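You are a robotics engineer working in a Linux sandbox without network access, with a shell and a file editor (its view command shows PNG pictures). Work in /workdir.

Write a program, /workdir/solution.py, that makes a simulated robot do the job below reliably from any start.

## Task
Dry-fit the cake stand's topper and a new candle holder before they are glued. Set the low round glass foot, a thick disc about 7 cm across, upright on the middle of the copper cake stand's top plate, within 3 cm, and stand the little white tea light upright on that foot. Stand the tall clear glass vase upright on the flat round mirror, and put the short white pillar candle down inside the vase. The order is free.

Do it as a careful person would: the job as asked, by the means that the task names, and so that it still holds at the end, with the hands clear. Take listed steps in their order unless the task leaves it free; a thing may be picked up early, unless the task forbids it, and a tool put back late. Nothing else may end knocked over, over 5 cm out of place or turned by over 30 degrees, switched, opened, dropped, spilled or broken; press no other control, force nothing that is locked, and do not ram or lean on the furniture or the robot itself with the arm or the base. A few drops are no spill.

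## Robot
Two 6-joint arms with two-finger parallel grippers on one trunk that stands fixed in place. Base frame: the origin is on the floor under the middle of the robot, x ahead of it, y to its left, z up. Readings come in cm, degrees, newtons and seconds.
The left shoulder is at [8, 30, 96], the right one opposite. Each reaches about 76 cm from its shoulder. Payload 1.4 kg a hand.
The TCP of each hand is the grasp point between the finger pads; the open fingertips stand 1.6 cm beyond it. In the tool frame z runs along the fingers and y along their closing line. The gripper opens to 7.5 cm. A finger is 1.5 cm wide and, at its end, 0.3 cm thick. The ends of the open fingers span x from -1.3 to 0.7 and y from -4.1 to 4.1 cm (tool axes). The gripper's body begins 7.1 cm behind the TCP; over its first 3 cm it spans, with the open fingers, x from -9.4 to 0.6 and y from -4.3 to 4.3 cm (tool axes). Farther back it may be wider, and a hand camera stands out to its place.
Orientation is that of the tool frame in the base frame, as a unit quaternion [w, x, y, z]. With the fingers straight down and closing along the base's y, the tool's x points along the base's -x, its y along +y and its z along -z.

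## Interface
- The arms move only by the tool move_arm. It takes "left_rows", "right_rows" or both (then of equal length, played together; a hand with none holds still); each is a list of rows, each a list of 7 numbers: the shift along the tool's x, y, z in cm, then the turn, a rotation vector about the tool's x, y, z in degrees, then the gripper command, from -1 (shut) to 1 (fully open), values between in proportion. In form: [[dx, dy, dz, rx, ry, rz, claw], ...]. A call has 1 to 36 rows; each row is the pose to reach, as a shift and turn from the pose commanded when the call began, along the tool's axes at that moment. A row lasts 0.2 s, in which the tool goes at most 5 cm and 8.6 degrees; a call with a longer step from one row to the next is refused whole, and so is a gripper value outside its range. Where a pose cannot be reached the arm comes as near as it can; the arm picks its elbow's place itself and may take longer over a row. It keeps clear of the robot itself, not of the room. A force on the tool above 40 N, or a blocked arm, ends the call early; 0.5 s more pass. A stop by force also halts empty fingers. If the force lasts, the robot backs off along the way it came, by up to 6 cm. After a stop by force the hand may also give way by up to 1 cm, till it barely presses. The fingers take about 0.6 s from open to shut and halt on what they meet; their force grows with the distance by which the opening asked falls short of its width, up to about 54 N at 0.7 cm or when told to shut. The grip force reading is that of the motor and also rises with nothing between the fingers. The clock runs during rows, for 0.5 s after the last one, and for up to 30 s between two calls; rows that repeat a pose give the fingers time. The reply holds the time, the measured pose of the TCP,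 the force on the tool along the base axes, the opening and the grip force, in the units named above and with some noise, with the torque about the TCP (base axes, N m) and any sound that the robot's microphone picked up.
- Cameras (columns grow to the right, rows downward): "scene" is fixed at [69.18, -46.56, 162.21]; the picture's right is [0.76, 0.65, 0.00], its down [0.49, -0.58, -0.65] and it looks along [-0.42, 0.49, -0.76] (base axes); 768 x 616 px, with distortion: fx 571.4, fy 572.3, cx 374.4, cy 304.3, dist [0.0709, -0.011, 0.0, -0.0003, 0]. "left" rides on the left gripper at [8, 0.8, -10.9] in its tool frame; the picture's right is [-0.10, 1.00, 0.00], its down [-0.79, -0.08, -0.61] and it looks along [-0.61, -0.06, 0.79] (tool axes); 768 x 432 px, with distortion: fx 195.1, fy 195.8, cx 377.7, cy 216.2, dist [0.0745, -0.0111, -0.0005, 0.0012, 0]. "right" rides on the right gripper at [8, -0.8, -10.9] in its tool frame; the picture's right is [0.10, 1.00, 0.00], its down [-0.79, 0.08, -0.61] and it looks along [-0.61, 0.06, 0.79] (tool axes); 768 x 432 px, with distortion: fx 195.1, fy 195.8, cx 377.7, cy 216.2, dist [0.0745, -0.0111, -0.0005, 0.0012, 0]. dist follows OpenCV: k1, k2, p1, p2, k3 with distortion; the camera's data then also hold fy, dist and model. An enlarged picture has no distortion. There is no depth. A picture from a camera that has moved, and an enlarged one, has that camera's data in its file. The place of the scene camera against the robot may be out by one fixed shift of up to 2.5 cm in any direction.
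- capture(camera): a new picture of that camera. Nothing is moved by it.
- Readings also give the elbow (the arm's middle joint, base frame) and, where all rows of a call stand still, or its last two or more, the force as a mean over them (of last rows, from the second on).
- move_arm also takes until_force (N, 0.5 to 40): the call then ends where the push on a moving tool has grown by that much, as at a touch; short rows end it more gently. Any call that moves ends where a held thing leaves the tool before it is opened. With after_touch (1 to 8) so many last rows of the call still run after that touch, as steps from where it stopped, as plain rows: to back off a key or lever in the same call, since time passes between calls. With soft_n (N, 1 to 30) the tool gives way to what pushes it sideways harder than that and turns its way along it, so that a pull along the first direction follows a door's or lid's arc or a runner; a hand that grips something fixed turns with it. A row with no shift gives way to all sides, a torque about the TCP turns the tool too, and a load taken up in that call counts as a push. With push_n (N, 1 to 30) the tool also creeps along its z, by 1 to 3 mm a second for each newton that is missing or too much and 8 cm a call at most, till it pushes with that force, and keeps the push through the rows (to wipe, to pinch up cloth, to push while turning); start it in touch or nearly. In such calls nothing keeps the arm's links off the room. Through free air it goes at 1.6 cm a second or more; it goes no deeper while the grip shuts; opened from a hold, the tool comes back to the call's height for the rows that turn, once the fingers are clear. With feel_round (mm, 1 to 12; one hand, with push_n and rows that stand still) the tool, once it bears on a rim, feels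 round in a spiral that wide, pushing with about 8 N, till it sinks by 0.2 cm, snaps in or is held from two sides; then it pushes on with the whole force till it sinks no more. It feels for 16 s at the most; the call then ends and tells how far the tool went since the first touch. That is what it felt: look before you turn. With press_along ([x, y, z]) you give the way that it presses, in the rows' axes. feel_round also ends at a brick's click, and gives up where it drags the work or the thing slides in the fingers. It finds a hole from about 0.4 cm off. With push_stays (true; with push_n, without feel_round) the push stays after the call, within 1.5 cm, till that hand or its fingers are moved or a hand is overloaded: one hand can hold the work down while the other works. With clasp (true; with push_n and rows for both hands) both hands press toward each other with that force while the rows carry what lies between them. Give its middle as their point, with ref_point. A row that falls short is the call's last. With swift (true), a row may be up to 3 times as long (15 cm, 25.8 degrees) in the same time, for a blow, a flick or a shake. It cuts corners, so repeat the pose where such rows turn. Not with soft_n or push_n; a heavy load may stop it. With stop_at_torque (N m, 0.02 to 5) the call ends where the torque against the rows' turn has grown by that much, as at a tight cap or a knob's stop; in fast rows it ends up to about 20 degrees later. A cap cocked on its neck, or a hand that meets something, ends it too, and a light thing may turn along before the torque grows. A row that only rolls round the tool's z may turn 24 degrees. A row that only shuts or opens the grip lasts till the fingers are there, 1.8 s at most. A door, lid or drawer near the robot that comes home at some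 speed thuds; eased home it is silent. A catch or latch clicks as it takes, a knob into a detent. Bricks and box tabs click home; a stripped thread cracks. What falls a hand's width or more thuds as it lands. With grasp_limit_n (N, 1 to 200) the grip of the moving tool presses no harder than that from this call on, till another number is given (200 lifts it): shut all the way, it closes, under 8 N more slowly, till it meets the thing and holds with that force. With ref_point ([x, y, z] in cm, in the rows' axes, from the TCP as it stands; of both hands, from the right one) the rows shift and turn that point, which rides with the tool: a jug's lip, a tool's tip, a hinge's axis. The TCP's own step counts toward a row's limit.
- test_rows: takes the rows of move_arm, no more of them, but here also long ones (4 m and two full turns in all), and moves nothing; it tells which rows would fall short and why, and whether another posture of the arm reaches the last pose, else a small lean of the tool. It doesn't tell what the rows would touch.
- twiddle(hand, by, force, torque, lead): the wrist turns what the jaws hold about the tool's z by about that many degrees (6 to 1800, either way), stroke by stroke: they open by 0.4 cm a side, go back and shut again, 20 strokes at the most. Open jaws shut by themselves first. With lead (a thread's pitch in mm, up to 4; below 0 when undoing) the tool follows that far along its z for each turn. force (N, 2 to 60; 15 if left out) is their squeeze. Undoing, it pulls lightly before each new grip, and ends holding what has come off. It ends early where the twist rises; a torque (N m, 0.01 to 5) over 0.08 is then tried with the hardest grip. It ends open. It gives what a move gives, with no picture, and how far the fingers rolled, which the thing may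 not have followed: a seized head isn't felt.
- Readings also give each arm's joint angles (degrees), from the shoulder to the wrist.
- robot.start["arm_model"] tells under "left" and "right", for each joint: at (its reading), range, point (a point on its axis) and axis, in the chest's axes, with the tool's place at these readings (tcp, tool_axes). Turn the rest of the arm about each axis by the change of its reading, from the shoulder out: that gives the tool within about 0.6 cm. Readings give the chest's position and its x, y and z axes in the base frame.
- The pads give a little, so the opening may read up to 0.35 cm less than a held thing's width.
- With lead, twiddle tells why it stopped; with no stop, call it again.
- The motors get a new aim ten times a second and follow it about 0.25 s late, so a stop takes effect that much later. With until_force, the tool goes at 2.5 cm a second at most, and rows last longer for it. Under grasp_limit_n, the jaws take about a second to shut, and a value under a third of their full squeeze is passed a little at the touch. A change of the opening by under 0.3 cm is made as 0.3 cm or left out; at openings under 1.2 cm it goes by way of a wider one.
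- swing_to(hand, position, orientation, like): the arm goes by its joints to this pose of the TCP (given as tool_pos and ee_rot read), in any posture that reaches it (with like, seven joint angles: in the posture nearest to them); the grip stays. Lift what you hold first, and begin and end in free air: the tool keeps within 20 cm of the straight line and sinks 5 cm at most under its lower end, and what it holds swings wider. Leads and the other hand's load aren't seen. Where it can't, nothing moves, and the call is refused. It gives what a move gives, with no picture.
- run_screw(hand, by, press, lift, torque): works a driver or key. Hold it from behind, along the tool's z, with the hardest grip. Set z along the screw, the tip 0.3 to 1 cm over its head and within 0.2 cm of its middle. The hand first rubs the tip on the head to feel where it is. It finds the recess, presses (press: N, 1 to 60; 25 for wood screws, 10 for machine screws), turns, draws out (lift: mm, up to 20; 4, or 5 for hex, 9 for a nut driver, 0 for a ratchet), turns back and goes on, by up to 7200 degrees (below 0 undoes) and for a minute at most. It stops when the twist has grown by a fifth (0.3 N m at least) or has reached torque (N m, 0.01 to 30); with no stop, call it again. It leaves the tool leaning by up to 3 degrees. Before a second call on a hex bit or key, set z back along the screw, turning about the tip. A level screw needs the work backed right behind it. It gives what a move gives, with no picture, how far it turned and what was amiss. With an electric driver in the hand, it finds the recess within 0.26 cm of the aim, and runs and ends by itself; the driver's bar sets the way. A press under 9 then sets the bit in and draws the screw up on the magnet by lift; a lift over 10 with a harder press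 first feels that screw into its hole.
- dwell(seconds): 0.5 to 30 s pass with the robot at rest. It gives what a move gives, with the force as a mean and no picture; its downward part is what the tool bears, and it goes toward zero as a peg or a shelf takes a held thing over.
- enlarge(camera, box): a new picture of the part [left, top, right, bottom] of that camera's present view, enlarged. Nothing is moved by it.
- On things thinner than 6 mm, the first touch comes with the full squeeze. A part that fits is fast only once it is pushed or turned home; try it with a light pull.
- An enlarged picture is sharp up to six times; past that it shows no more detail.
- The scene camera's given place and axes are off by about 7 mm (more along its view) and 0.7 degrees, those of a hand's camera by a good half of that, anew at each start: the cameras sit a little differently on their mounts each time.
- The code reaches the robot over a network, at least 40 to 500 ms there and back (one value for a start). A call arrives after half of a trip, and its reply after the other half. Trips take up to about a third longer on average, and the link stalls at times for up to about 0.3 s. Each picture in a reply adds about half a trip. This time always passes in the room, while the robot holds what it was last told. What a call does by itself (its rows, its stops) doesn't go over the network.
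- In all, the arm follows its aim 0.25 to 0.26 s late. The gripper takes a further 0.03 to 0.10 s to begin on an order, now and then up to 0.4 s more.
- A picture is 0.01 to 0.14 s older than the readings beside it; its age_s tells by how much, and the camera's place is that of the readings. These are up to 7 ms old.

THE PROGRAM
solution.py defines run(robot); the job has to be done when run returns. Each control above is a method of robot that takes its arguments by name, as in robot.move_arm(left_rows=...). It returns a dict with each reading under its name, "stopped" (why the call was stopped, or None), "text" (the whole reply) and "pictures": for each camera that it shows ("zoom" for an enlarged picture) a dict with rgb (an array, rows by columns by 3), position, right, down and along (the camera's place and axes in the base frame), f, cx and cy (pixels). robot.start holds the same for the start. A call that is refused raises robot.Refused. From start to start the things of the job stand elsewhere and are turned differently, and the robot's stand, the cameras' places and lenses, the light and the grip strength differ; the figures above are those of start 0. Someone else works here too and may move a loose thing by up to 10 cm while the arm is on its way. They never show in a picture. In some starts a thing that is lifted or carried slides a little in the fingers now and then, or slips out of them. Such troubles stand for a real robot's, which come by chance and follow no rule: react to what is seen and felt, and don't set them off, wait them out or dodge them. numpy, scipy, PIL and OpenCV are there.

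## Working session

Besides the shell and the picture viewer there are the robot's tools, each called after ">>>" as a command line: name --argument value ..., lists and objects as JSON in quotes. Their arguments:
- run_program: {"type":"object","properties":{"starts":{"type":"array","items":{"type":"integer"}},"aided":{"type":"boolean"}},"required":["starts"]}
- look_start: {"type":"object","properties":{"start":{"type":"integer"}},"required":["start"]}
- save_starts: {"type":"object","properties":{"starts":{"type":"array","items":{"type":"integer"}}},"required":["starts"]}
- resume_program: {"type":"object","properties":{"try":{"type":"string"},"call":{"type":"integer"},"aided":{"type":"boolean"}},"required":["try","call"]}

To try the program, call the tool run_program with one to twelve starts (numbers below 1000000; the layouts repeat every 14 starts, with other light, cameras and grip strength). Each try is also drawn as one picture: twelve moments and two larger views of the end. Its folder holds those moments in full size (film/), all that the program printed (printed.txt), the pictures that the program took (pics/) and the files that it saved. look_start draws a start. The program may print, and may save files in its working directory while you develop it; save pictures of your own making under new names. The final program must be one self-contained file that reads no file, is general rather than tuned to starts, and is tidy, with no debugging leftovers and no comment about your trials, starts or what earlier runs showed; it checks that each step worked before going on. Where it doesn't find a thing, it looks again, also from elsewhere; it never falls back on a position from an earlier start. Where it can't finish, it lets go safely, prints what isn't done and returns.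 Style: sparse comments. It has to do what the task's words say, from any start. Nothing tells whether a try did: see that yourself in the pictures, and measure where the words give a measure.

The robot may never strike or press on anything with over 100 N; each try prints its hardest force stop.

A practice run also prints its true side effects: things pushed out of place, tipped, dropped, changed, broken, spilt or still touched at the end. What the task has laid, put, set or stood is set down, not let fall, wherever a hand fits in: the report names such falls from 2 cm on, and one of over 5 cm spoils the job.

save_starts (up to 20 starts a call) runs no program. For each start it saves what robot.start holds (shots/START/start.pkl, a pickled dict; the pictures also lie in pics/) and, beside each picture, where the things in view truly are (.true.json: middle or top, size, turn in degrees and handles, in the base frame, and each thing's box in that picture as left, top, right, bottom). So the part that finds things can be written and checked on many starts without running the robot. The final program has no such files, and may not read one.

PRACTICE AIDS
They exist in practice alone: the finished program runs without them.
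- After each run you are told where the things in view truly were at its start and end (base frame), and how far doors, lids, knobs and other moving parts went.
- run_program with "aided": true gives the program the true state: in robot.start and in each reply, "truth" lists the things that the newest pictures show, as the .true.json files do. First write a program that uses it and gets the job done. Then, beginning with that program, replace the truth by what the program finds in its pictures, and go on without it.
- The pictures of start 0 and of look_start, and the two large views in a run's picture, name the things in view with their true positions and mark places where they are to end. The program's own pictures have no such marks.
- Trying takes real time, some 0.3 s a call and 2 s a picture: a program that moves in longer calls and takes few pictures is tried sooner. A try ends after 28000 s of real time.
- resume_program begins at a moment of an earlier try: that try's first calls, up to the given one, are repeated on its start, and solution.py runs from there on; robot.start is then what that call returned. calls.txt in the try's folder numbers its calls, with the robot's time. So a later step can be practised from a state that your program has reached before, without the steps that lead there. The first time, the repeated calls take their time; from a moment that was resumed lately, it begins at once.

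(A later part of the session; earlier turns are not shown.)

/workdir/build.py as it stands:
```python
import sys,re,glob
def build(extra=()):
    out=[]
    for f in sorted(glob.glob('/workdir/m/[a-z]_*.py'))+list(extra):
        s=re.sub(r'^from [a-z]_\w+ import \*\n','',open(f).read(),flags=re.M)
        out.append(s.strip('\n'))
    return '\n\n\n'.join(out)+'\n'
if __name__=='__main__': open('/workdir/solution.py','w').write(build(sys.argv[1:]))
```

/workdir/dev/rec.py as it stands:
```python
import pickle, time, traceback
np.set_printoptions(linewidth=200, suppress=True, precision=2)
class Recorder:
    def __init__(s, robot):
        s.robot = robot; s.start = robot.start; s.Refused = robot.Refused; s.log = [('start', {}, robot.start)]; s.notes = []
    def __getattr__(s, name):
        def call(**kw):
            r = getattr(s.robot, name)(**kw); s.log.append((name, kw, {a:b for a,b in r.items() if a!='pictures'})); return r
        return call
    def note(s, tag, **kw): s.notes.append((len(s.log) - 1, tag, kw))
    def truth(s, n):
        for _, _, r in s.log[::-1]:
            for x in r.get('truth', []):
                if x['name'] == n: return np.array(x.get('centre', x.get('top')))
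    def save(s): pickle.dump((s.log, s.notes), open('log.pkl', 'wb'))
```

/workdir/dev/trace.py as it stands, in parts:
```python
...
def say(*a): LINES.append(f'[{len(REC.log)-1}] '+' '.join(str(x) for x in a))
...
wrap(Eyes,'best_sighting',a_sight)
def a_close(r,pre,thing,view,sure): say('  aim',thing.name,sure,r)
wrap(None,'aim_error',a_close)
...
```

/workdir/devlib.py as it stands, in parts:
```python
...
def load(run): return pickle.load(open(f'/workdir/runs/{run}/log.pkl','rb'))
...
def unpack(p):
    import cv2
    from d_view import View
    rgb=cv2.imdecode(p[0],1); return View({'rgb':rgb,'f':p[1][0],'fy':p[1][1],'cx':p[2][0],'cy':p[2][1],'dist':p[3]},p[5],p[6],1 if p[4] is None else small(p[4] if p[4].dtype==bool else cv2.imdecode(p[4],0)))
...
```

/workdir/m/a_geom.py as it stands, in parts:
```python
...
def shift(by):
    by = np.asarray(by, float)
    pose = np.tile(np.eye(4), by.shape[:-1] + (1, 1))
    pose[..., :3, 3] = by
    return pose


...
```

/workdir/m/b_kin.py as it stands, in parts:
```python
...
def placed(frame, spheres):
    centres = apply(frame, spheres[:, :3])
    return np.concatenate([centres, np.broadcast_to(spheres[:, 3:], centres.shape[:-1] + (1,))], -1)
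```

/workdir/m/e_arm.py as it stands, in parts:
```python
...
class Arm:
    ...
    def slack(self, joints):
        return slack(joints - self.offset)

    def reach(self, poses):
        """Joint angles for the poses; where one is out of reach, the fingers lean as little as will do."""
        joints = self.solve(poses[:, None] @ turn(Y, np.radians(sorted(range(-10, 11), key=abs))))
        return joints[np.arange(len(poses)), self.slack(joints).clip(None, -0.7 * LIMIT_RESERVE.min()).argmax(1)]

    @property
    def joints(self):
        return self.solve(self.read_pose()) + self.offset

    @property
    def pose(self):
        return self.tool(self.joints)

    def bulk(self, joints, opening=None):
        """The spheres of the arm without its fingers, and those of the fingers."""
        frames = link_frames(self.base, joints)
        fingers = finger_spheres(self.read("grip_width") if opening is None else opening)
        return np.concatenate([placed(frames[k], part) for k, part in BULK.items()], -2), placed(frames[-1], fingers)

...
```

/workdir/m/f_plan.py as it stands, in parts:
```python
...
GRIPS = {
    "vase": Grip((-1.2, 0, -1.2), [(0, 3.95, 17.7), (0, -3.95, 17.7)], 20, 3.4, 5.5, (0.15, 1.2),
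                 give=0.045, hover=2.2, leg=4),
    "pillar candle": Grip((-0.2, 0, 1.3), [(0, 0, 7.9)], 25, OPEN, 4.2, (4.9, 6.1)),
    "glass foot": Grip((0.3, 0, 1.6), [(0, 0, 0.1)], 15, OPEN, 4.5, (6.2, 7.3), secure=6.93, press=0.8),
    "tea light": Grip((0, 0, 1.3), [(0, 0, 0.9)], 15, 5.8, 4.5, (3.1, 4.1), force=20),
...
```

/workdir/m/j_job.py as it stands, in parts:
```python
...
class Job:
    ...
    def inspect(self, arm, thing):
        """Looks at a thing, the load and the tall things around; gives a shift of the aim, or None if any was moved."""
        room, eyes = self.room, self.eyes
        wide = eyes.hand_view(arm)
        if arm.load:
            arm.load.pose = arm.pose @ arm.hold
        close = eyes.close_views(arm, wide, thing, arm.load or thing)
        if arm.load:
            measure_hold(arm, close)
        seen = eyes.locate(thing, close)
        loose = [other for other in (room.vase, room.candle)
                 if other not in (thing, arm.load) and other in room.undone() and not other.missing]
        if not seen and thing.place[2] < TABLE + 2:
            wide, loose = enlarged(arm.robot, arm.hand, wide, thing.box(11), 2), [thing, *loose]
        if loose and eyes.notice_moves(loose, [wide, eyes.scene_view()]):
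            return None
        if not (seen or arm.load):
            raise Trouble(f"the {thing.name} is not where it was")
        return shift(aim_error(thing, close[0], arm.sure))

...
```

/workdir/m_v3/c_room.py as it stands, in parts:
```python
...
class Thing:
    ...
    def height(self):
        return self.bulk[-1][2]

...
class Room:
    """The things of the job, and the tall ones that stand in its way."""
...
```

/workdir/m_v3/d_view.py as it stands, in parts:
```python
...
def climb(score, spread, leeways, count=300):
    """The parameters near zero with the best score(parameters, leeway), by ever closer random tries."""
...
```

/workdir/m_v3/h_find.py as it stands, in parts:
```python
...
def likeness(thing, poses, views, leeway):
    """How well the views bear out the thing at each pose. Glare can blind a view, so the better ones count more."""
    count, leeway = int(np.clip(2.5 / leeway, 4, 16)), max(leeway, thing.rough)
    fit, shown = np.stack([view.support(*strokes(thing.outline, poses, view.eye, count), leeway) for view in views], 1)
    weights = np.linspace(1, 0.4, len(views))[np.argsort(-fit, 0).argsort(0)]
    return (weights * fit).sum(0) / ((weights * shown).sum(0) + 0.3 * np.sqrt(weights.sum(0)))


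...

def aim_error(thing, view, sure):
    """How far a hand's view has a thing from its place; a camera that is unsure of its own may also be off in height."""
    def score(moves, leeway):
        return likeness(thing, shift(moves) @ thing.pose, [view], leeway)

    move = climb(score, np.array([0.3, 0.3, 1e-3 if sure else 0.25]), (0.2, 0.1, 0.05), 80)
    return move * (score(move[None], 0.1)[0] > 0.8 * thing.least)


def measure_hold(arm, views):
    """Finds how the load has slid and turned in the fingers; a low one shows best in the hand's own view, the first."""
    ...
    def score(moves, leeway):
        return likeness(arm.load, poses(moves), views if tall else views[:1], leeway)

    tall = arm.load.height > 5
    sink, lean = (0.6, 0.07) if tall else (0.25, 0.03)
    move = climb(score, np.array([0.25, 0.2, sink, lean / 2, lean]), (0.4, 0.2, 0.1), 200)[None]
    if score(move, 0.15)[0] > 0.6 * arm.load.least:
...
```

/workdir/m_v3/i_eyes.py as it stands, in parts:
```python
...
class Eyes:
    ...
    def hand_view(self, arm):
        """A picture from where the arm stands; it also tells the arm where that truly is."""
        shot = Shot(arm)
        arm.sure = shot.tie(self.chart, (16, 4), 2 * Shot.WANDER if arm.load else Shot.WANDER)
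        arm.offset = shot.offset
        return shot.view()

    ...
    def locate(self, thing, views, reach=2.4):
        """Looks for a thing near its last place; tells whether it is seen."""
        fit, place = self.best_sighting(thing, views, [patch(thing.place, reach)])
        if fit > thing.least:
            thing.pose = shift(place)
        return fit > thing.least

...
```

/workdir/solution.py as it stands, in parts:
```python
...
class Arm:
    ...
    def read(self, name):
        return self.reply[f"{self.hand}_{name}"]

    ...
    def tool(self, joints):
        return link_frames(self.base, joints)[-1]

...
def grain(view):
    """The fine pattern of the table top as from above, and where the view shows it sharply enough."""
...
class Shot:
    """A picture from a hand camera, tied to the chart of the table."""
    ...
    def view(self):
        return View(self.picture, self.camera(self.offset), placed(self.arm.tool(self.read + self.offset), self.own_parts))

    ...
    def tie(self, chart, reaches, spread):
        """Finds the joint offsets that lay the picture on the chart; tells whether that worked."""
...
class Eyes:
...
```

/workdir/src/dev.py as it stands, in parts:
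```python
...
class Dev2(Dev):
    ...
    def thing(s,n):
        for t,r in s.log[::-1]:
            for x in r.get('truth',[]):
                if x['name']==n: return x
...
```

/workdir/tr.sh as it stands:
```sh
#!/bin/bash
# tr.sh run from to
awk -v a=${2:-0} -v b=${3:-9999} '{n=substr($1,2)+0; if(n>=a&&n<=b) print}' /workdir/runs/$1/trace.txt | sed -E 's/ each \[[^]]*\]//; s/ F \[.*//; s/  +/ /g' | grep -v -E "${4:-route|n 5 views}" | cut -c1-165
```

View /workdir/v/h.png

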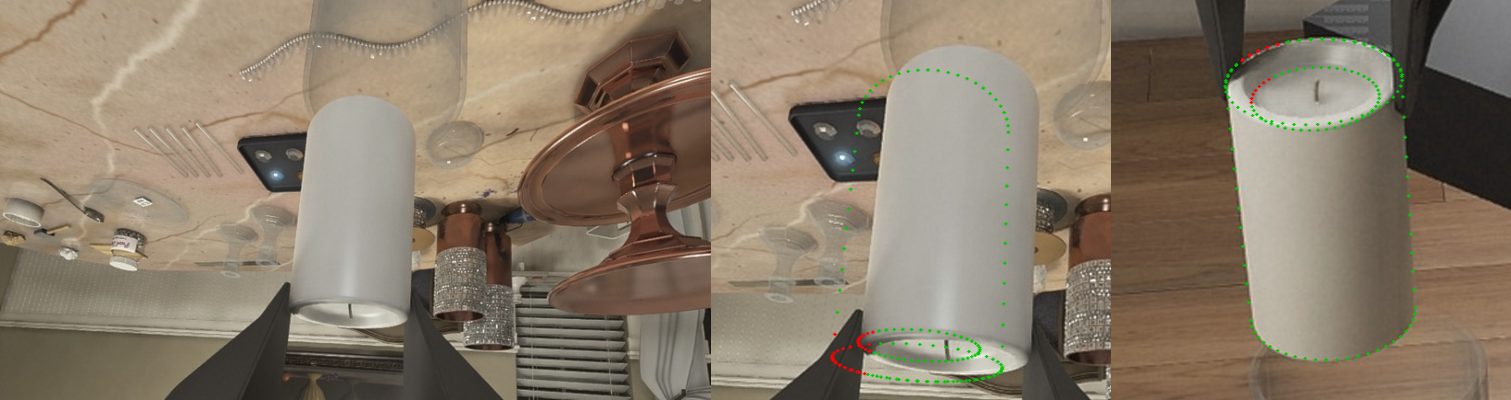

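```bash
cd /workdir && for f in runs/0[2-5]*/trace.txt; do awk -v f=$f '/tie/{t=$0} /hold (pillar|tea|glass|vase)/{h=$3" "$4; print substr(f,6,12), h, t}' $f; done | sed -E 's/ +/ /g' | awk '{n=$6; if($4=="tie")n=$5; print}' | grep -E "pillar|tea|glass" | awk '{for(i=1;i<=NF;i++) if($i=="tie") print $2, $(i+1)}' | sort | awk '{a[$1]=a[$1]" "$2} END{for(k in a) print k, a[k]}'; grep -h -E "aim .* False" runs/0[2-5]*/trace.txt | awk '{print $3,$4}' | sort | uniq -c;  grep -h -E "aim .* True" runs/0[2-5]*/trace.txt | awk '{print $3,$4}' | sort | uniq -c; ./tr.sh 054_start117 141 146 xxx
```

```text
pillar  0 107 109 110 114 122 129 132 137 141 141 146 148 152 152 159 166 19 195 202 205 228 34 38 39 41 58 6 61 74 78 80 81 86 90
glass  110 111 111 118 126 15 16 20 24 30 37 38 41 49 56 56 59 59 59 61 69 75 76 79 80 92 93 94
tea  102 103 103 104 104 104 21 23 24 29 33 47 66 71 71 72 74 78 78 78 79 79 80 87 88 90 96 99
      3 cake stand
      5 glass foot
      3 vase False
     17 cake stand
     89 glass foot
     31 mirror True
     31 pillar candle
     24 tea light
     59 vase True
[142] settle err [ 0.02 -0.04 0.06] rot 0.3
[143] tie 6 [0. 0. 0.]
[146] hold pillar candle [ 0.71 -0.7 -0.55] [0.01 0.59] at [ 45. -11.47 96.6 ] tilt 1.2 true [ 46.5 -11.1 96.6] 1 w 5.4
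[146] sight vase n 16 views 2 fit 0.29 [ 44.27 -10.74 76.3 ] true [ 45.7 -10.6 76.3] 0
[146] aim vase False [-0. -0. 0.]
```

```bash
cd /workdir && cat mkreplay.py | head -30; ls runs/054_start117/pics | wc -l; ls runs/054_start117/pics | sed -n '1,12p;200,215p'; cat runs/054_start117/pics/$(ls runs/054_start117/pics | grep right.json | tail -1)
```

```text
from devlib import *
run,a,b,force=sys.argv[1],int(sys.argv[2]),int(sys.argv[3]),float(sys.argv[4]); chunk=int(sys.argv[5]) if len(sys.argv)>5 else 0
log,_=load(run); calls=[]
for n,k,r in log[a:b+1]:
    if n!='move_arm': continue
    k=dict(k)
    if 'grasp_limit_n' in k: k['grasp_limit_n']=force
    calls.append(k)
open('solution.py','w').write(f'''CALLS={calls!r}
def run(robot):
    for k in CALLS:
        r=robot.move_arm(**k); h='left' if 'left_rows' in k else 'right'
        print(r['time'],r[h+'_tool_pos'],r[h+'_grip_width'],r[h+'_grip_force'],[(x.get('centre'),x.get('tilt')) for x in r.get('truth',[]) if x['name']=='glass foot'],r['stopped'] or '')
        if r['stopped']: break
    for i in range(2):
        r=robot.dwell(seconds=2); print(r['time'],r[h+'_grip_width'],[(x.get('centre'),x.get('tilt')) for x in r.get('truth',[]) if x['name']=='glass foot'])
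''')
206
000_left.json
000_left.png
000_right.json
000_right.png
000_scene.json
000_scene.png
007_right.json
007_right.png
008_zoom.json
008_zoom.png
009_zoom.json
009_zoom.png
172_right.png
173_zoom.json
173_zoom.png
174_scene.json
174_scene.png
175_zoom.json
175_zoom.png
{"position": [33.94, -17.43, 102.61], "right": [-0.5892, 0.8003, -0.1115], "down": [-0.0012, 0.1372, 0.9905], "along": [0.8081, 0.5837, -0.0799], "f": 195.1, "cx": 377.7, "cy": 216.2, "fy": 195.8, "dist": [0.0745, -0.0111, -0.0005, 0.0012, 0], "model": "radial", "age_s": 0.112}
```

```bash
cd /workdir && cat > replay.py <<'E'
import pickle,glob,json,os,numpy as np,types,sys
from PIL import Image
class End(BaseException): pass
class Replay:
    class Refused(Exception): pass
    def __init__(s,run):
        s.log,_=pickle.load(open(f'/workdir/runs/{run}/log.pkl','rb')); s.start=s.log[0][2]; s.i=0
        s.pics=[f for f in sorted(glob.glob(f'/workdir/runs/{run}/pics/*.png')) if not os.path.basename(f).startswith('000')]
    def __getattr__(s,name):
        def call(**kw):
            s.i+=1
            if s.i>=len(s.log): raise End
            n,k,r=s.log[s.i]
            if n!=name: print('DIVERGED',s.i,n,name); raise End
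            r=dict(r)
            if n in('capture','enlarge'):
                want='zoom' if n=='enlarge' else kw['camera']
                f=s.pics.pop(0); assert want in f,(f,want)
                d=json.load(open(f[:-3]+'json')); d['rgb']=np.array(Image.open(f).convert('RGB')); r['pictures']={want:d}
            return r
        return call
def module(run):
    m=types.ModuleType('sol'); sys.modules['sol']=m; exec(compile(open(f'/workdir/runs/{run}/solution.py').read(),'sol','exec'),m.__dict__); return m
E
cat > t31.py <<'E'
from replay import *
import copy,time
run=sys.argv[1]; m=module(run); os.chdir('/tmp')
old=m.Eyes.hand_view
def hv(s,arm):
    shot=m.Shot(arm); rob=arm.robot
    if arm.load:
        for reaches in ((16,4),(40,10,4),(64,16,4)):
            sh=copy.copy(shot); t=time.time(); ok=sh.tie(s.chart,reaches,2*m.Shot.WANDER)
            print(arm.load.name,reaches,len(sh.points),(arm.tool(sh.read+sh.offset)-arm.tool(sh.read+shot.offset))[:3,3],np.degrees(sh.offset-arm.usual_offset),'%.1f'%(time.time()-t))
        v=shot.view(); g,seen=m.grain(v); Image.fromarray(np.hstack([(128+100*g).astype(np.uint8),(128+40*s.chart).clip(0,255).astype(np.uint8)])).save(f'/workdir/v/g_{arm.load.name[-4:]}.png')
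    arm.sure=shot.tie(s.chart,(16,4),2*m.Shot.WANDER if arm.load else m.Shot.WANDER); arm.offset=shot.offset
    return shot.view()
m.Eyes.hand_view=hv
try: m.run(Replay(run))
except End: pass
E
timeout 500 python3 t31.py 054_start117
```

```text
vase (16, 4) 216 [ 0.91 -0.05 -0.14] [-0.21  0.65 -0.64  0.39 -0.4  -0.05] 0.3
vase (40, 10, 4) 212 [ 0.9  -0.05 -0.14] [-0.21  0.59 -0.55  0.32 -0.39 -0.04] 0.4
vase (64, 16, 4) 214 [ 0.91 -0.05 -0.14] [-0.21  0.62 -0.6   0.36 -0.41 -0.05] 0.5
pillar candle (16, 4) 8 [0. 0. 0.] [ 0.77 -0.34  0.47  1.62 -0.38  0.74] 0.3
pillar candle (40, 10, 4) 108 [ 1.   -0.4   0.34] [-0.24  0.03  0.02  0.19 -0.39 -0.04] 0.4
pillar candle (64, 16, 4) 108 [ 1.   -0.4   0.34] [-0.25  0.03  0.01  0.2  -0.4  -0.04] 0.4
```

```bash
cd /workdir && sed -i 's/for reaches in ((16,4),(40,10,4),(64,16,4)):/for reaches in ((16,4),(40,10,4)):/' t31.py && for r in 041_start7 047_start113 047_start114 047_start116 047_start117 038_start103; do echo $r; done | xargs -P2 -I{} sh -c 'timeout 280 python3 t31.py {} > /tmp/{}.txt 2>&1'; for r in 041_start7 047_start113 047_start114 047_start116 047_start117 038_start103; do echo $r; cut -c1-70 /tmp/$r.txt | sed -E 's/\] \[.*/]/; s/ +/ /g' | paste - - | head -8; done
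```

```text
041_start7
the right arm was stopped	vase (16, 4) 254 [ 0.12 -0.14 -0.18]
vase (40, 10, 4) 254 [ 0.12 -0.14 -0.18]	pillar candle (16, 4) 19 [0. 0. 0.]
pillar candle (40, 10, 4) 19 [0. 0. 0.]	no hand has room to get at the glass foot
no hand has room to get at the glass foot	no hand has room to get at the glass foot
no hand has room to get at the glass foot	no hand has room to get at the glass foot
no hand has room to get at the glass foot	not done: the glass foot is not seen on the cake stand
not done: the tea light is not seen on the glass foot	
047_start113
glass foot (16, 4) 78 [-0.08 0.05 0.17]	glass foot (40, 10, 4) 87 [-0.15 0.09 0.31]
tea light (16, 4) 94 [-0.13 -0.2 0.01]	tea light (40, 10, 4) 95 [-0.16 -0.25 0.15]
vase (16, 4) 245 [ 0.07 -0.19 -0.24]	vase (40, 10, 4) 247 [ 0.08 -0.19 -0.24]
pillar candle (16, 4) 142 [ 0.81 -0.63 0.05]	pillar candle (40, 10, 4) 141 [ 0.81 -0.63 0.04]
047_start114
DIVERGED 102 capture move_arm	
047_start116
glass foot (16, 4) 84 [-0.15 -0.23 0.44]	glass foot (40, 10, 4) 84 [-0.13 -0.22 0.4 ]
the fingers do not hold the glass foot	DIVERGED 109 capture move_arm
047_start117
the left arm was stopped	vase (16, 4) 250 [ 0.88 -0.21 -0.16]
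vase (40, 10, 4) 250 [ 0.88 -0.22 -0.15]	pillar candle (16, 4) 74 [-0.26 0.05 -0.07]
pillar candle (40, 10, 4) 76 [-0.26 0.05 -0.07]	the glass foot is not seen where it was pushed
DIVERGED 323 capture move_arm	
038_start103
the glass foot is not seen where it was pushed	glass foot (16, 4) 47 [-0.07 -0.13 0.26]
glass foot (40, 10, 4) 48 [ 0.14 -0.22 -0.13]	tea light (16, 4) 69 [-0.16 -0.38 0.15]
tea light (40, 10, 4) 68 [-0.18 -0.32 0.21]	vase (16, 4) 232 [ 0.91 -0.08 -0.05]
vase (40, 10, 4) 232 [ 0.91 -0.09 -0.05]	pillar candle (16, 4) 122 [ 0.85 -0.18 0.21]
pillar candle (40, 10, 4) 122 [ 0.86 -0.2 0.21]	
```

```bash
cd /workdir && python3 - <<'E'
def sub(f,a,b):
    s=open(f).read(); assert s.count(a)==1,(f,a,s.count(a)); open(f,'w').write(s.replace(a,b))
f='m/h_find.py'
sub(f,'''def aim_error(thing, view, sure):
    """How far a hand's view has a thing from its place; a camera that is unsure of its own may also be off in height."""
    def score(moves, leeway):
        return likeness(thing, shift(moves) @ thing.pose, [view], leeway)

    move = climb(score, np.array([0.3, 0.3, 1e-3 if sure else 0.25]), (0.2, 0.1, 0.05), 80)
    return move * (score(move[None], 0.1)[0] > 0.8 * thing.least)
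''','''def aim_error(arm, thing, views):
    """How far the hand is off: by its own view of a thing and, if it is adrift, by the scene's view of its load."""
    def score(moves, leeway):
        fit = likeness(thing, shift(moves) @ thing.pose, views[:1], leeway)
        if arm.adrift:
            fit += likeness(arm.load, shift(-moves) @ arm.pose @ arm.hold, views[1:], leeway)
        return fit

    if arm.adrift:
        move = climb(score, np.array([0.6, 0.6, 0.4]), (0.4, 0.2, 0.1), 200)
    else:
        move = climb(score, np.array([0.3, 0.3, 1e-3 if arm.sure else 0.25]), (0.2, 0.1, 0.05), 80)
    return move * (score(move[None], 0.1)[0] > 0.8 * thing.least)
''')
sub(f,'''views if tall else views[:1], leeway)

    tall = arm.load.height > 5
    sink, lean = (0.6, 0.07) if tall else (0.25, 0.03)
''','''views if arm.load.tall and arm.sure else views[:1], leeway)

    sink, lean = (0.6, 0.07) if arm.load.tall else (0.25, 0.03)
''')
sub('m/c_room.py','''    @property
    def place(self):''','''    @property
    def tall(self):
        return self.height > 5

    @property
    def place(self):''')
sub('m/e_arm.py','''    def bulk(self, joints, opening=None):''','''    @property
    def adrift(self):
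        """Whether the hand's camera has lost the table while a tall load shows where the hand is."""
        return not self.sure and self.load and self.load.tall

    def bulk(self, joints, opening=None):''')
sub('m/i_eyes.py','(16, 4), 2 *','(40, 10, 4), 2 *')
sub('m/j_job.py','seen = eyes.locate(thing, close)','seen = eyes.locate(thing, close[1:] if arm.adrift else close)')
sub('m/j_job.py','aim_error(thing, close[0], arm.sure)','aim_error(arm, thing, close)')
sub('dev/trace.py',"def a_close(r,pre,thing,view,sure): say('  aim',thing.name,sure,r)","def a_close(r,pre,arm,thing,views): say('  aim',thing.name,arm.sure,r)")
E
python3 build.py; cat > t32.py <<'E'
from devlib import *
from j_job import *
import types
for f in sorted(glob.glob('runs/0[3-5]*/log.pkl')):
    log,notes=pickle.load(open(f,'rb')); room=Room()
    for k,(i,tag,kw) in enumerate(notes):
        if tag=='hold' and kw['thing']=='pillar candle' and notes[k+1][2]['thing']=='vase':
            s=notes[k+1][2]; room.vase.pose=shift(s['place']); out=[]
            want=(kw['tool']@kw['after'])[:3,3]-s['place']
            true=None if kw['truth'][0] is None else (kw['truth'][0]-s['truth'][0])[:2]
            for d in ([0,0,0],[1,-.5,.3],[-.8,.8,-.3],[.8,.8,0],[-.8,-.8,0]):
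                D=shift(d); vs=[unpack(p) for p in kw['views']]; vs[0].pose=D@vs[0].pose; vs[0].cover=placed(D,vs[0].cover)
                arm=types.SimpleNamespace(pose=D@kw['tool'],hold=kw['before'],load=room.candle,grip=GRIPS['pillar candle'],sure=False,adrift=True)
                measure_hold(arm,vs); mv=aim_error(arm,room.vase,vs)
                out.append(((arm.pose@arm.hold)[:3,3]-mv-s['place']-want)[:2])
            print(f[5:-8],'was',want[:2],'true',true,'new-was',*out)
E
timeout 550 python3 t32.py
```

```text
038_start103 was [ 0.51 -0.97] true [ 0.2 -0.7] new-was [-0.32 -0.04] [-0.33 -0.04] [-0.34 -0.02] [-0.34 -0.02] [-0.34 -0.03]
038_start7 was [ 0.5  -0.35] true [ 0.1 -0.3] new-was [-0.63  0.03] [-0.15  0.02] [-0.64  0.04] [-0.16  0.02] [-0.64  0.04]
041_start2 was [-0.02 -0.08] true [22.2 -0.3] new-was [-0.52 -0.2 ] [-0.14 -0.15] [-0.52 -0.2 ] [-0.2  -0.12] [-0.5  -0.21]
041_start7 was [-0.69  0.57] true [-0.5  0. ] new-was [-0.07 -0.62] [-0.06 -0.62] [-0.07 -0.61] [-0.06 -0.62] [-0.07 -0.61]
047_start112 was [-0.09 -0.02] true None new-was [-0.21  0.09] [-0.21  0.08] [-0.22  0.08] [-0.21  0.09] [-0.2   0.09]
047_start113 was [ 0.58 -0.86] true None new-was [-0.    0.13] [0.   0.14] [-0.    0.13] [0.   0.15] [0.   0.13]
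047_start114 was [ 0.15 -0.17] true None new-was [-0.05  0.09] [-0.04  0.08] [-0.05  0.1 ] [-0.05  0.1 ] [-0.05  0.11]
047_start116 was [-0.3  -0.24] true None new-was [-0.25 -0.05] [-0.24 -0.07] [-0.28  0.06] [-0.26 -0.01] [-0.26 -0.02]
047_start117 was [-0.22  0.13] true None new-was [ 0.1  -0.12] [ 0.11 -0.02] [ 0.1  -0.03] [ 0.1  -0.01] [ 0.09 -0.12]
047_start118 was [0.21 0.51] true None new-was [-0.12  0.04] [-0.12  0.03] [-0.12  0.04] [-0.12  0.03] [-0.12  0.04]
054_start117 was [ 0.73 -0.73] true [ 0.8 -0.5] new-was [-0.37 -0.06] [-0.38 -0.05] [-0.37 -0.05] [-0.19  0.1 ] [-0.38 -0.07]
058_start117 was [-0.19  0.2 ] true [-0.3  0. ] new-was [ 0.06 -0.2 ] [ 0.06 -0.21] [ 0.07 -0.21] [ 0.07 -0.21] [ 0.07 -0.21]
```

```bash
cd /workdir && python3 build.py dev/rec.py dev/trace.py && python3 -c "import solution"
```

```text
(no output)
```

>>> run_program --starts '[119,120,121,122,123,124]'

```text
start 119: the program ran to its end; ended at 464 s after 356 calls; force stops 0; side effects: none; picture: runs/059_start119/film.png
truly, at the start (base frame, cm): glass foot middle [63.4, 19.2, 77.2], turned 71.0 degrees; cake stand's top plate top [45.4, 27.4, 97.6], turned -45.0 degrees; tea light middle [32.7, -1.6, 77.8], turned 7.0 degrees; glass foot's top top [63.4, 19.2, 78.5], turned 71.0 degrees; glass vase middle [52.9, -18.8, 85.0], turned 28.0 degrees; round mirror top [49.5, 0.0, 76.3], turned -45.0 degrees; short pillar candle middle [69.9, 0.4, 80.7], turned -138.0 degrees; cake stand middle [45.5, 27.2, 87.5], turned -45.0 degrees; loaded glue stick middle [53.8, 42.8, 77.6], slid to 0.0 (shut 0.0, open 9.6); glue gun middle [62.3, 46.3, 77.3], turned -9.0 degrees; glue gun trigger middle [60.3, 45.8, 77.3], turned to -0.0 degrees (shut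 0.0, open 17.0); wire stand middle [66.4, 42.8, 77.4], turned to -0.0 degrees (shut 0.0, open 75.0); bead trim middle [48.9, 14.1, 77.2]; round mirror middle [49.5, 0.0, 76.1], turned -45.0 degrees; short candle holder middle [71.5, 35.0, 85.8], turned -25.0 degrees; tall candle holder middle [72.1, 44.0, 87.8], turned -5.0 degrees
truly, at the end (base frame, cm): glass foot middle [45.6, 27.5, 98.9], turned 29.0 degrees; cake stand's top plate top [45.4, 27.4, 97.6], turned -45.0 degrees; tea light middle [45.4, 27.5, 101.9], turned 56.0 degrees; glass foot's top top [45.6, 27.5, 100.1], turned 29.0 degrees; glass vase middle [48.5, 1.2, 85.3], turned 63.0 degrees; round mirror top [49.2, 1.4, 76.3], turned -46.0 degrees; short pillar candle middle [48.3, 1.2, 81.9], turned -126.0 degrees; cake stand middle [45.5, 27.2, 87.5], turned -45.0 degrees; loaded glue stick middle [53.8, 42.8, 77.6], slid to 0.0 (shut 0.0, open 9.6)
truly, parts that move: loaded glue stick slides from 0 (shut) to 96 (open) mm: 0 at the start, 0 to 0 on the way, 0 at the end; glue gun trigger turns from 0 (shut) to 17 (open) degrees: -0 at the start, -0 to -0 on the way, -0 at the end; wire stand turns from 0 (shut) to 75 (open) degrees: -0 at the start, -0 to -0 on the way, -0 at the end; glue gun switch slides from 0 (shut) to 6 (open) mm: 6 at the start, 6 to 6 on the way, 6 at the end; tea light switch slides from 0 (shut) to 4 (open) mm: 0 at the start, 0 to 0 on the way, 0 at the end
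the vase sits too loosely to be carried

start 120: the program ran to its end; ended at 534 s after 359 calls; force stops 0; side effects: none; picture: runs/059_start120/film.png
truly, at the start (base frame, cm): glass foot middle [59.9, 12.1, 77.2], turned 42.0 degrees; cake stand's top plate top [41.9, 16.8, 97.6], turned -45.0 degrees; tea light middle [32.4, -6.6, 77.8], turned 97.0 degrees; glass foot's top top [59.9, 12.1, 78.5], turned 42.0 degrees; glass vase middle [62.6, -26.2, 85.0], turned -97.0 degrees; round mirror top [46.0, -10.6, 76.3], turned -45.0 degrees; short pillar candle middle [62.2, -1.4, 80.7], turned -45.0 degrees; cake stand middle [41.9, 16.6, 87.5], turned -45.0 degrees; loaded glue stick middle [50.2, 32.2, 77.6], slid to 0.0 (shut 0.0, open 9.6); round mirror middle [46.0, -10.6, 76.1], turned -45.0 degrees; glue gun switch middle [53.8, 33.8, 79.0], slid to 0.6 (shut 0.0, open 0.6); glue gun middle [58.7, 35.7, 77.3], turned -9.0 degrees; bead trim middle [45.4, 3.5, 77.2]; wire stand middle [62.9, 32.2, 77.4], turned to -0.0 degrees (shut 0.0, open 75.0); short candle holder middle [68.0, 24.4, 85.8], turned -25.0 degrees; tall candle holder middle [68.6, 33.4, 87.8], turned -5.0 degrees
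truly, at the end (base frame, cm): glass foot middle [42.4, 16.9, 98.9], turned 2.0 degrees; cake stand's top plate top [41.9, 16.8, 97.6], turned -45.0 degrees; tea light middle [42.4, 16.7, 101.9], turned 97.0 degrees; glass foot's top top [42.4, 16.9, 100.1], turned 2.0 degrees; glass vase middle [45.9, -10.7, 85.3], turned -69.0 degrees; round mirror top [46.0, -10.6, 76.3], turned -45.0 degrees; short pillar candle middle [45.7, -11.0, 81.9], turned -76.0 degrees; cake stand middle [41.9, 16.6, 87.5], turned -45.0 degrees; loaded glue stick middle [50.2, 32.2, 77.6], slid to 0.0 (shut 0.0, open 9.6); glue gun switch middle [53.8, 33.8, 79.0], slid to 0.6 (shut 0.0, open 0.6)
truly, parts that move: loaded glue stick slides from 0 (shut) to 96 (open) mm: 0 at the start, 0 to 0 on the way, 0 at the end; glue gun switch slides from 0 (shut) to 6 (open) mm: 6 at the start, 6 to 6 on the way, 6 at the end; wire stand turns from 0 (shut) to 75 (open) degrees: -0 at the start, -0 to -0 on the way, -0 at the end; glue gun trigger turns from 0 (shut) to 17 (open) degrees: -0 at the start, -0 to -0 on the way, -0 at the end
the vase sits too loosely to be carried

start 121: the program ran to its end; ended at 335 s after 246 calls; force stops 0; side effects: none; picture: runs/059_start121/film.png
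truly, at the start (base frame, cm): glass foot middle [53.5, 11.9, 77.2], turned -52.0 degrees; cake stand's top plate top [34.8, 16.8, 97.6], turned -45.0 degrees; tea light middle [32.3, -3.9, 77.8], turned -157.0 degrees; glass foot's top top [53.5, 11.9, 78.5], turned -52.0 degrees; glass vase middle [52.1, -30.5, 85.0], turned -165.0 degrees; round mirror top [38.9, -10.6, 76.3], turned -45.0 degrees; short pillar candle middle [50.6, 2.0, 80.7], turned 41.0 degrees; loaded glue stick middle [43.2, 32.2, 77.6], slid to 0.0 (shut 0.0, open 9.6); glue gun switch middle [46.7, 33.8, 79.0], slid to 0.6 (shut 0.0, open 0.6); cake stand middle [34.9, 16.6, 87.5], turned -45.0 degrees; glue gun middle [51.6, 35.7, 77.3], turned -9.0 degrees; glue gun trigger middle [49.7, 35.2, 77.3], turned to -0.0 degrees (shut 0.0, open 17.0); wire stand middle [55.8, 32.2, 77.4], turned to -0.0 degrees (shut 0.0, open 75.0); tall candle holder middle [61.5, 33.4, 87.8], turned -5.0 degrees; short candle holder middle [60.9, 24.4, 85.8], turned -25.0 degrees; round mirror middle [38.9, -10.6, 76.1], turned -45.0 degrees
truly, at the end (base frame, cm): glass foot middle [34.2, 16.7, 98.9], turned 7.0 degrees; cake stand's top plate top [34.8, 16.8, 97.6], turned -45.0 degrees; tea light middle [33.5, 16.6, 101.9], turned -142.0 degrees; glass foot's top top [34.2, 16.7, 100.1], turned 7.0 degrees; glass vase middle [38.8, -10.7, 85.3], turned -134.0 degrees; round mirror top [38.9, -10.6, 76.3], turned -45.0 degrees; short pillar candle middle [39.3, -10.3, 81.9], turned 55.0 degrees; cake stand middle [34.9, 16.6, 87.5], turned -45.0 degrees; loaded glue stick middle [43.2, 32.2, 77.6], slid to 0.0 (shut 0.0, open 9.6); glue gun switch middle [46.7, 33.8, 79.0], slid to 0.6 (shut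 0.0, open 0.6); glue gun middle [51.6, 35.7, 77.3], turned -9.0 degrees; glue gun trigger middle [49.7, 35.2, 77.3], turned to -0.0 degrees (shut 0.0, open 17.0)
truly, parts that move: loaded glue stick slides from 0 (shut) to 96 (open) mm: 0 at the start, 0 to 0 on the way, 0 at the end; glue gun switch slides from 0 (shut) to 6 (open) mm: 6 at the start, 6 to 6 on the way, 6 at the end; glue gun trigger turns from 0 (shut) to 17 (open) degrees: -0 at the start, -0 to -0 on the way, -0 at the end; wire stand turns from 0 (shut) to 75 (open) degrees: -0 at the start, -0 to -0 on the way, -0 at the end

start 122: the program ran to its end; ended at 310 s after 248 calls; force stops 0; side effects: none; picture: runs/059_start122/film.png
truly, at the start (base frame, cm): glass foot middle [63.6, 11.3, 77.2], turned -30.0 degrees; cake stand's top plate top [38.3, 20.3, 97.6], turned -45.0 degrees; tea light middle [31.9, -4.3, 77.8], turned -87.0 degrees; glass foot's top top [63.6, 11.3, 78.5], turned -30.0 degrees; glass vase middle [54.0, -30.0, 85.0], turned 34.0 degrees; round mirror top [42.4, -7.1, 76.3], turned -45.0 degrees; short pillar candle middle [53.5, 4.9, 80.7], turned -27.0 degrees; cake stand middle [38.4, 20.1, 87.5], turned -45.0 degrees; loaded glue stick middle [46.7, 35.7, 77.6], slid to 0.0 (shut 0.0, open 9.6); glue gun middle [55.2, 39.2, 77.3], turned -9.0 degrees; glue gun trigger middle [53.2, 38.8, 77.3], turned to -0.0 degrees (shut 0.0, open 17.0); wire stand middle [59.3, 35.8, 77.4], turned to -0.0 degrees (shut 0.0, open 75.0); short candle holder middle [64.5, 27.9, 85.8], turned -25.0 degrees; bead trim middle [41.9, 7.0, 77.2]; round mirror middle [42.4, -7.1, 76.1], turned -45.0 degrees; tall candle holder middle [65.1, 36.9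, 87.8], turned -5.0 degrees
truly, at the end (base frame, cm): glass foot middle [38.0, 20.4, 98.9], turned -10.0 degrees; cake stand's top plate top [38.3, 20.3, 97.6], turned -45.0 degrees; tea light middle [37.4, 20.4, 101.9], turned -56.0 degrees; glass foot's top top [38.0, 20.4, 100.1], turned -10.0 degrees; glass vase middle [42.1, -7.4, 85.3], turned 69.0 degrees; round mirror top [42.4, -7.1, 76.3], turned -45.0 degrees; short pillar candle middle [42.4, -7.2, 81.9], turned -9.0 degrees; cake stand middle [38.4, 20.1, 87.5], turned -45.0 degrees; loaded glue stick middle [46.7, 35.7, 77.6], slid to 0.0 (shut 0.0, open 9.6); glue gun switch middle [50.2, 37.4, 79.0], slid to 0.6 (shut 0.0, open 0.6); glue gun middle [55.2, 39.2, 77.3], turned -9.0 degrees
truly, parts that move: loaded glue stick slides from 0 (shut) to 96 (open) mm: 0 at the start, 0 to 0 on the way, 0 at the end; glue gun trigger turns from 0 (shut) to 17 (open) degrees: -0 at the start, -0 to -0 on the way, -0 at the end; wire stand turns from 0 (shut) to 75 (open) degrees: -0 at the start, -0 to -0 on the way, -0 at the end; glue gun switch slides from 0 (shut) to 6 (open) mm: 6 at the start, 6 to 6 on the way, 6 at the end

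start 123: the program ran to its end; ended at 274 s after 249 calls; force stops 0; side effects: none; picture: runs/059_start123/film.png
truly, at the start (base frame, cm): glass foot middle [52.1, 9.7, 77.2], turned 174.0 degrees; cake stand's top plate top [34.8, 16.8, 97.6], turned -45.0 degrees; tea light middle [32.0, -4.5, 77.8], turned -91.0 degrees; glass foot's top top [52.1, 9.7, 78.5], turned 174.0 degrees; glass vase middle [48.9, -29.6, 85.0], turned -95.0 degrees; round mirror top [38.9, -10.6, 76.3], turned -45.0 degrees; short pillar candle middle [55.2, -1.4, 80.7], turned -45.0 degrees; loaded glue stick middle [43.2, 32.2, 77.6], slid to 0.0 (shut 0.0, open 9.6); glue gun switch middle [46.7, 33.8, 79.0], slid to 0.6 (shut 0.0, open 0.6); cake stand middle [34.9, 16.6, 87.5], turned -45.0 degrees; glue gun middle [51.6, 35.7, 77.3], turned -9.0 degrees; glue gun trigger middle [49.7, 35.2, 77.3], turned to -0.0 degrees (shut 0.0, open 17.0); wire stand middle [55.8, 32.2, 77.4], turned to -0.0 degrees (shut 0.0, open 75.0); tall candle holder middle [61.5, 33.4, 87.8], turned -5.0 degrees; short candle holder middle [60.9, 24.4, 85.8], turned -25.0 degrees; round mirror middle [38.9, -10.6, 76.1], turned -45.0 degrees
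truly, at the end (base frame, cm): glass foot middle [35.8, 16.7, 98.9], turned 113.0 degrees; cake stand's top plate top [34.8, 16.8, 97.6], turned -45.0 degrees; tea light middle [35.4, 16.9, 101.9], turned -70.0 degrees; glass foot's top top [35.8, 16.7, 100.1], turned 113.0 degrees; glass vase middle [38.8, -10.6, 85.3], turned -68.0 degrees; round mirror top [38.9, -10.6, 76.3], turned -45.0 degrees; short pillar candle middle [38.2, -10.9, 81.9], turned -3.0 degrees; loaded glue stick middle [43.2, 32.2, 77.6], slid to 0.0 (shut 0.0, open 9.6); cake stand middle [34.9, 16.6, 87.5], turned -45.0 degrees; glue gun switch middle [46.7, 33.8, 79.0], slid to 0.6 (shut 0.0, open 0.6); glue gun middle [51.6, 35.7, 77.3], turned -9.0 degrees; glue gun trigger middle [49.7, 35.2, 77.3], turned to -0.0 degrees (shut 0.0, open 17.0)
truly, parts that move: loaded glue stick slides from 0 (shut) to 96 (open) mm: 0 at the start, 0 to 0 on the way, 0 at the end; glue gun switch slides from 0 (shut) to 6 (open) mm: 6 at the start, 6 to 6 on the way, 6 at the end; glue gun trigger turns from 0 (shut) to 17 (open) degrees: -0 at the start, -0 to -0 on the way, -0 at the end; wire stand turns from 0 (shut) to 75 (open) degrees: -0 at the start, -0 to -0 on the way, -0 at the end

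start 124: the program ran to its end; ended at 2173 s after 1860 calls; force stops 0; side effects: pillar on the floor; glass vase broken; glass vase was dropped, not set down; glass vase was let fall 6092 cm into its place; picture: runs/059_start124/film.png
truly, at the start (base frame, cm): glass foot middle [52.0, 9.6, 77.2], turned -115.0 degrees; cake stand's top plate top [38.3, 20.3, 97.6], turned -45.0 degrees; tea light middle [36.8, 1.5, 77.8], turned -33.0 degrees; glass foot's top top [52.0, 9.6, 78.5], turned -115.0 degrees; glass vase middle [49.8, -26.6, 85.0], turned 61.0 degrees; round mirror top [42.4, -7.1, 76.3], turned -45.0 degrees; short pillar candle middle [58.7, 2.1, 80.7], turned -45.0 degrees; cake stand middle [38.4, 20.1, 87.5], turned -45.0 degrees; loaded glue stick middle [46.7, 35.7, 77.6], slid to 0.0 (shut 0.0, open 9.6); glue gun middle [55.2, 39.2, 77.3], turned -9.0 degrees; wire stand middle [59.3, 35.8, 77.4], turned to -0.0 degrees (shut 0.0, open 75.0); short candle holder middle [64.5, 27.9, 85.8], turned -25.0 degrees; bead trim middle [41.9, 7.0, 77.2]; tall candle holder middle [65.1, 36.9, 87.8], turned -5.0 degrees; round mirror middle [42.4, -7.1, 76.1], turned -45.0 degrees; ribbon spool middle [70.6, 21.2, 78.9], turned -45.0 degrees
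truly, at the end (base frame, cm): glass foot middle [37.9, 20.8, 98.9], turned 170.0 degrees; cake stand's top plate top [37.8, 20.7, 97.6], turned -52.0 degrees; tea light middle [37.5, 21.0, 101.9], turned -48.0 degrees; glass foot's top top [37.9, 20.8, 100.1], turned 170.0 degrees; glass vase middle [1287.4, -289.2, -6009.0], turned -147.0 degrees; round mirror top [42.4, -7.1, 76.3], turned -45.0 degrees; cake stand middle [37.8, 20.5, 87.5], turned -52.0 degrees; loaded glue stick middle [46.7, 35.7, 77.6], slid to 0.0 (shut 0.0, open 9.6); glue gun middle [55.2, 39.2, 77.3], turned -9.0 degrees
truly, parts that move: loaded glue stick slides from 0 (shut) to 96 (open) mm: 0 at the start, 0 to 0 on the way, 0 at the end; wire stand turns from 0 (shut) to 75 (open) degrees: -0 at the start, -0 to -0 on the way, -0 at the end; glue gun trigger turns from 0 (shut) to 17 (open) degrees: -0 at the start, -0 to -0 on the way, -0 at the end; glue gun switch slides from 0 (shut) to 6 (open) mm: 6 at the start, 6 to 6 on the way, 6 at the end
the left arm was stopped
there is no free way for the left arm
the left arm was stopped
the vase sits too loosely to be carried
not seen: vase, pillar candle
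not seen: vase, pillar candle
not seen: vase, pillar candle
not seen: vase, pillar candle
not seen: vase, pillar candle
not seen: vase, pillar candle
not seen: vase, pillar candle
not seen: vase, pillar candle
not seen: vase, pillar candle
not seen: vase, pillar candle
not seen: vase, pillar candle
not seen: vase, pillar candle
not done: the vase is not seen on the mirror
not done: the pillar candle is not seen on the vase
```

```bash
cd /workdir && grep -E "TROUBLE|MOVE" runs/059_start124/trace.txt | head -16 | cut -c1-230; echo; grep -E "TROUBLE|MOVE" runs/059_start119/trace.txt runs/059_start120/trace.txt | cut -c1-150
```

```text
[80] MOVE glass foot left cost 9.6 pitch 15 head 50 
[121] MOVE tea light left cost 0.4 pitch 20 head -10 
[159] MOVE vase right cost 0.0 pitch 20 head 10 
[206] MOVE pillar candle left cost 0.9 pitch 35 head -10 
[229] TROUBLE the left arm was stopped | None 294.4
[294] MOVE vase left cost 0.2 pitch 20 head -0 
[312] TROUBLE there is no free way for the left arm | None 406.0
[316] TROUBLE the left arm was stopped | None 415.8
[381] MOVE vase left cost 0.6 pitch 25 head -10 
[408] TROUBLE the vase sits too loosely to be carried | None 526.5
[538] MOVE none None
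[538] TROUBLE not seen: vase, pillar candle | None None
[658] MOVE none None
[658] TROUBLE not seen: vase, pillar candle | None None
[778] MOVE none None
[778] TROUBLE not seen: vase, pillar candle | None None

runs/059_start119/trace.txt:[80] MOVE vase right cost 0.1 pitch 25 head 10 
runs/059_start119/trace.txt:[122] TROUBLE the vase sits too loosely to be carried | None 157.8
runs/059_start119/trace.txt:[189] MOVE glass foot left cost 9.5 pitch 35 head 40 
runs/059_start119/trace.txt:[231] MOVE tea light left cost 0.1 pitch 20 head -50 
runs/059_start119/trace.txt:[272] MOVE vase right cost 0.5 pitch 25 head 20 
runs/059_start119/trace.txt:[316] MOVE pillar candle right cost 5.5 pitch 60 head 30 
runs/059_start119/trace.txt:[347] MOVE none None
runs/059_start120/trace.txt:[80] MOVE glass foot left cost 10.3 pitch 30 head -70 
runs/059_start120/trace.txt:[98] MOVE vase right cost 1.4 pitch 35 head -0 
runs/059_start120/trace.txt:[122] TROUBLE the vase sits too loosely to be carried | None 163.8
runs/059_start120/trace.txt:[186] MOVE vase right cost 0.7 pitch 30 head 10 
runs/059_start120/trace.txt:[233] MOVE pillar candle left cost 2.3 pitch 45 head -10 
runs/059_start120/trace.txt:[264] MOVE glass foot right cost 26.5 pitch 45 head 30 SLIDE [-1.75  3.03  0.  ] lean 45
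runs/059_start120/trace.txt:[281] MOVE glass foot left cost 18.9 pitch 30 head 20 SLIDE [-6.89 -5.79  0.  ] lean 30
runs/059_start120/trace.txt:[299] MOVE glass foot left cost 5.6 pitch 30 head 20 
runs/059_start120/trace.txt:[326] MOVE tea light left cost 0.4 pitch 20 head -20 
runs/059_start120/trace.txt:[350] MOVE none None
```

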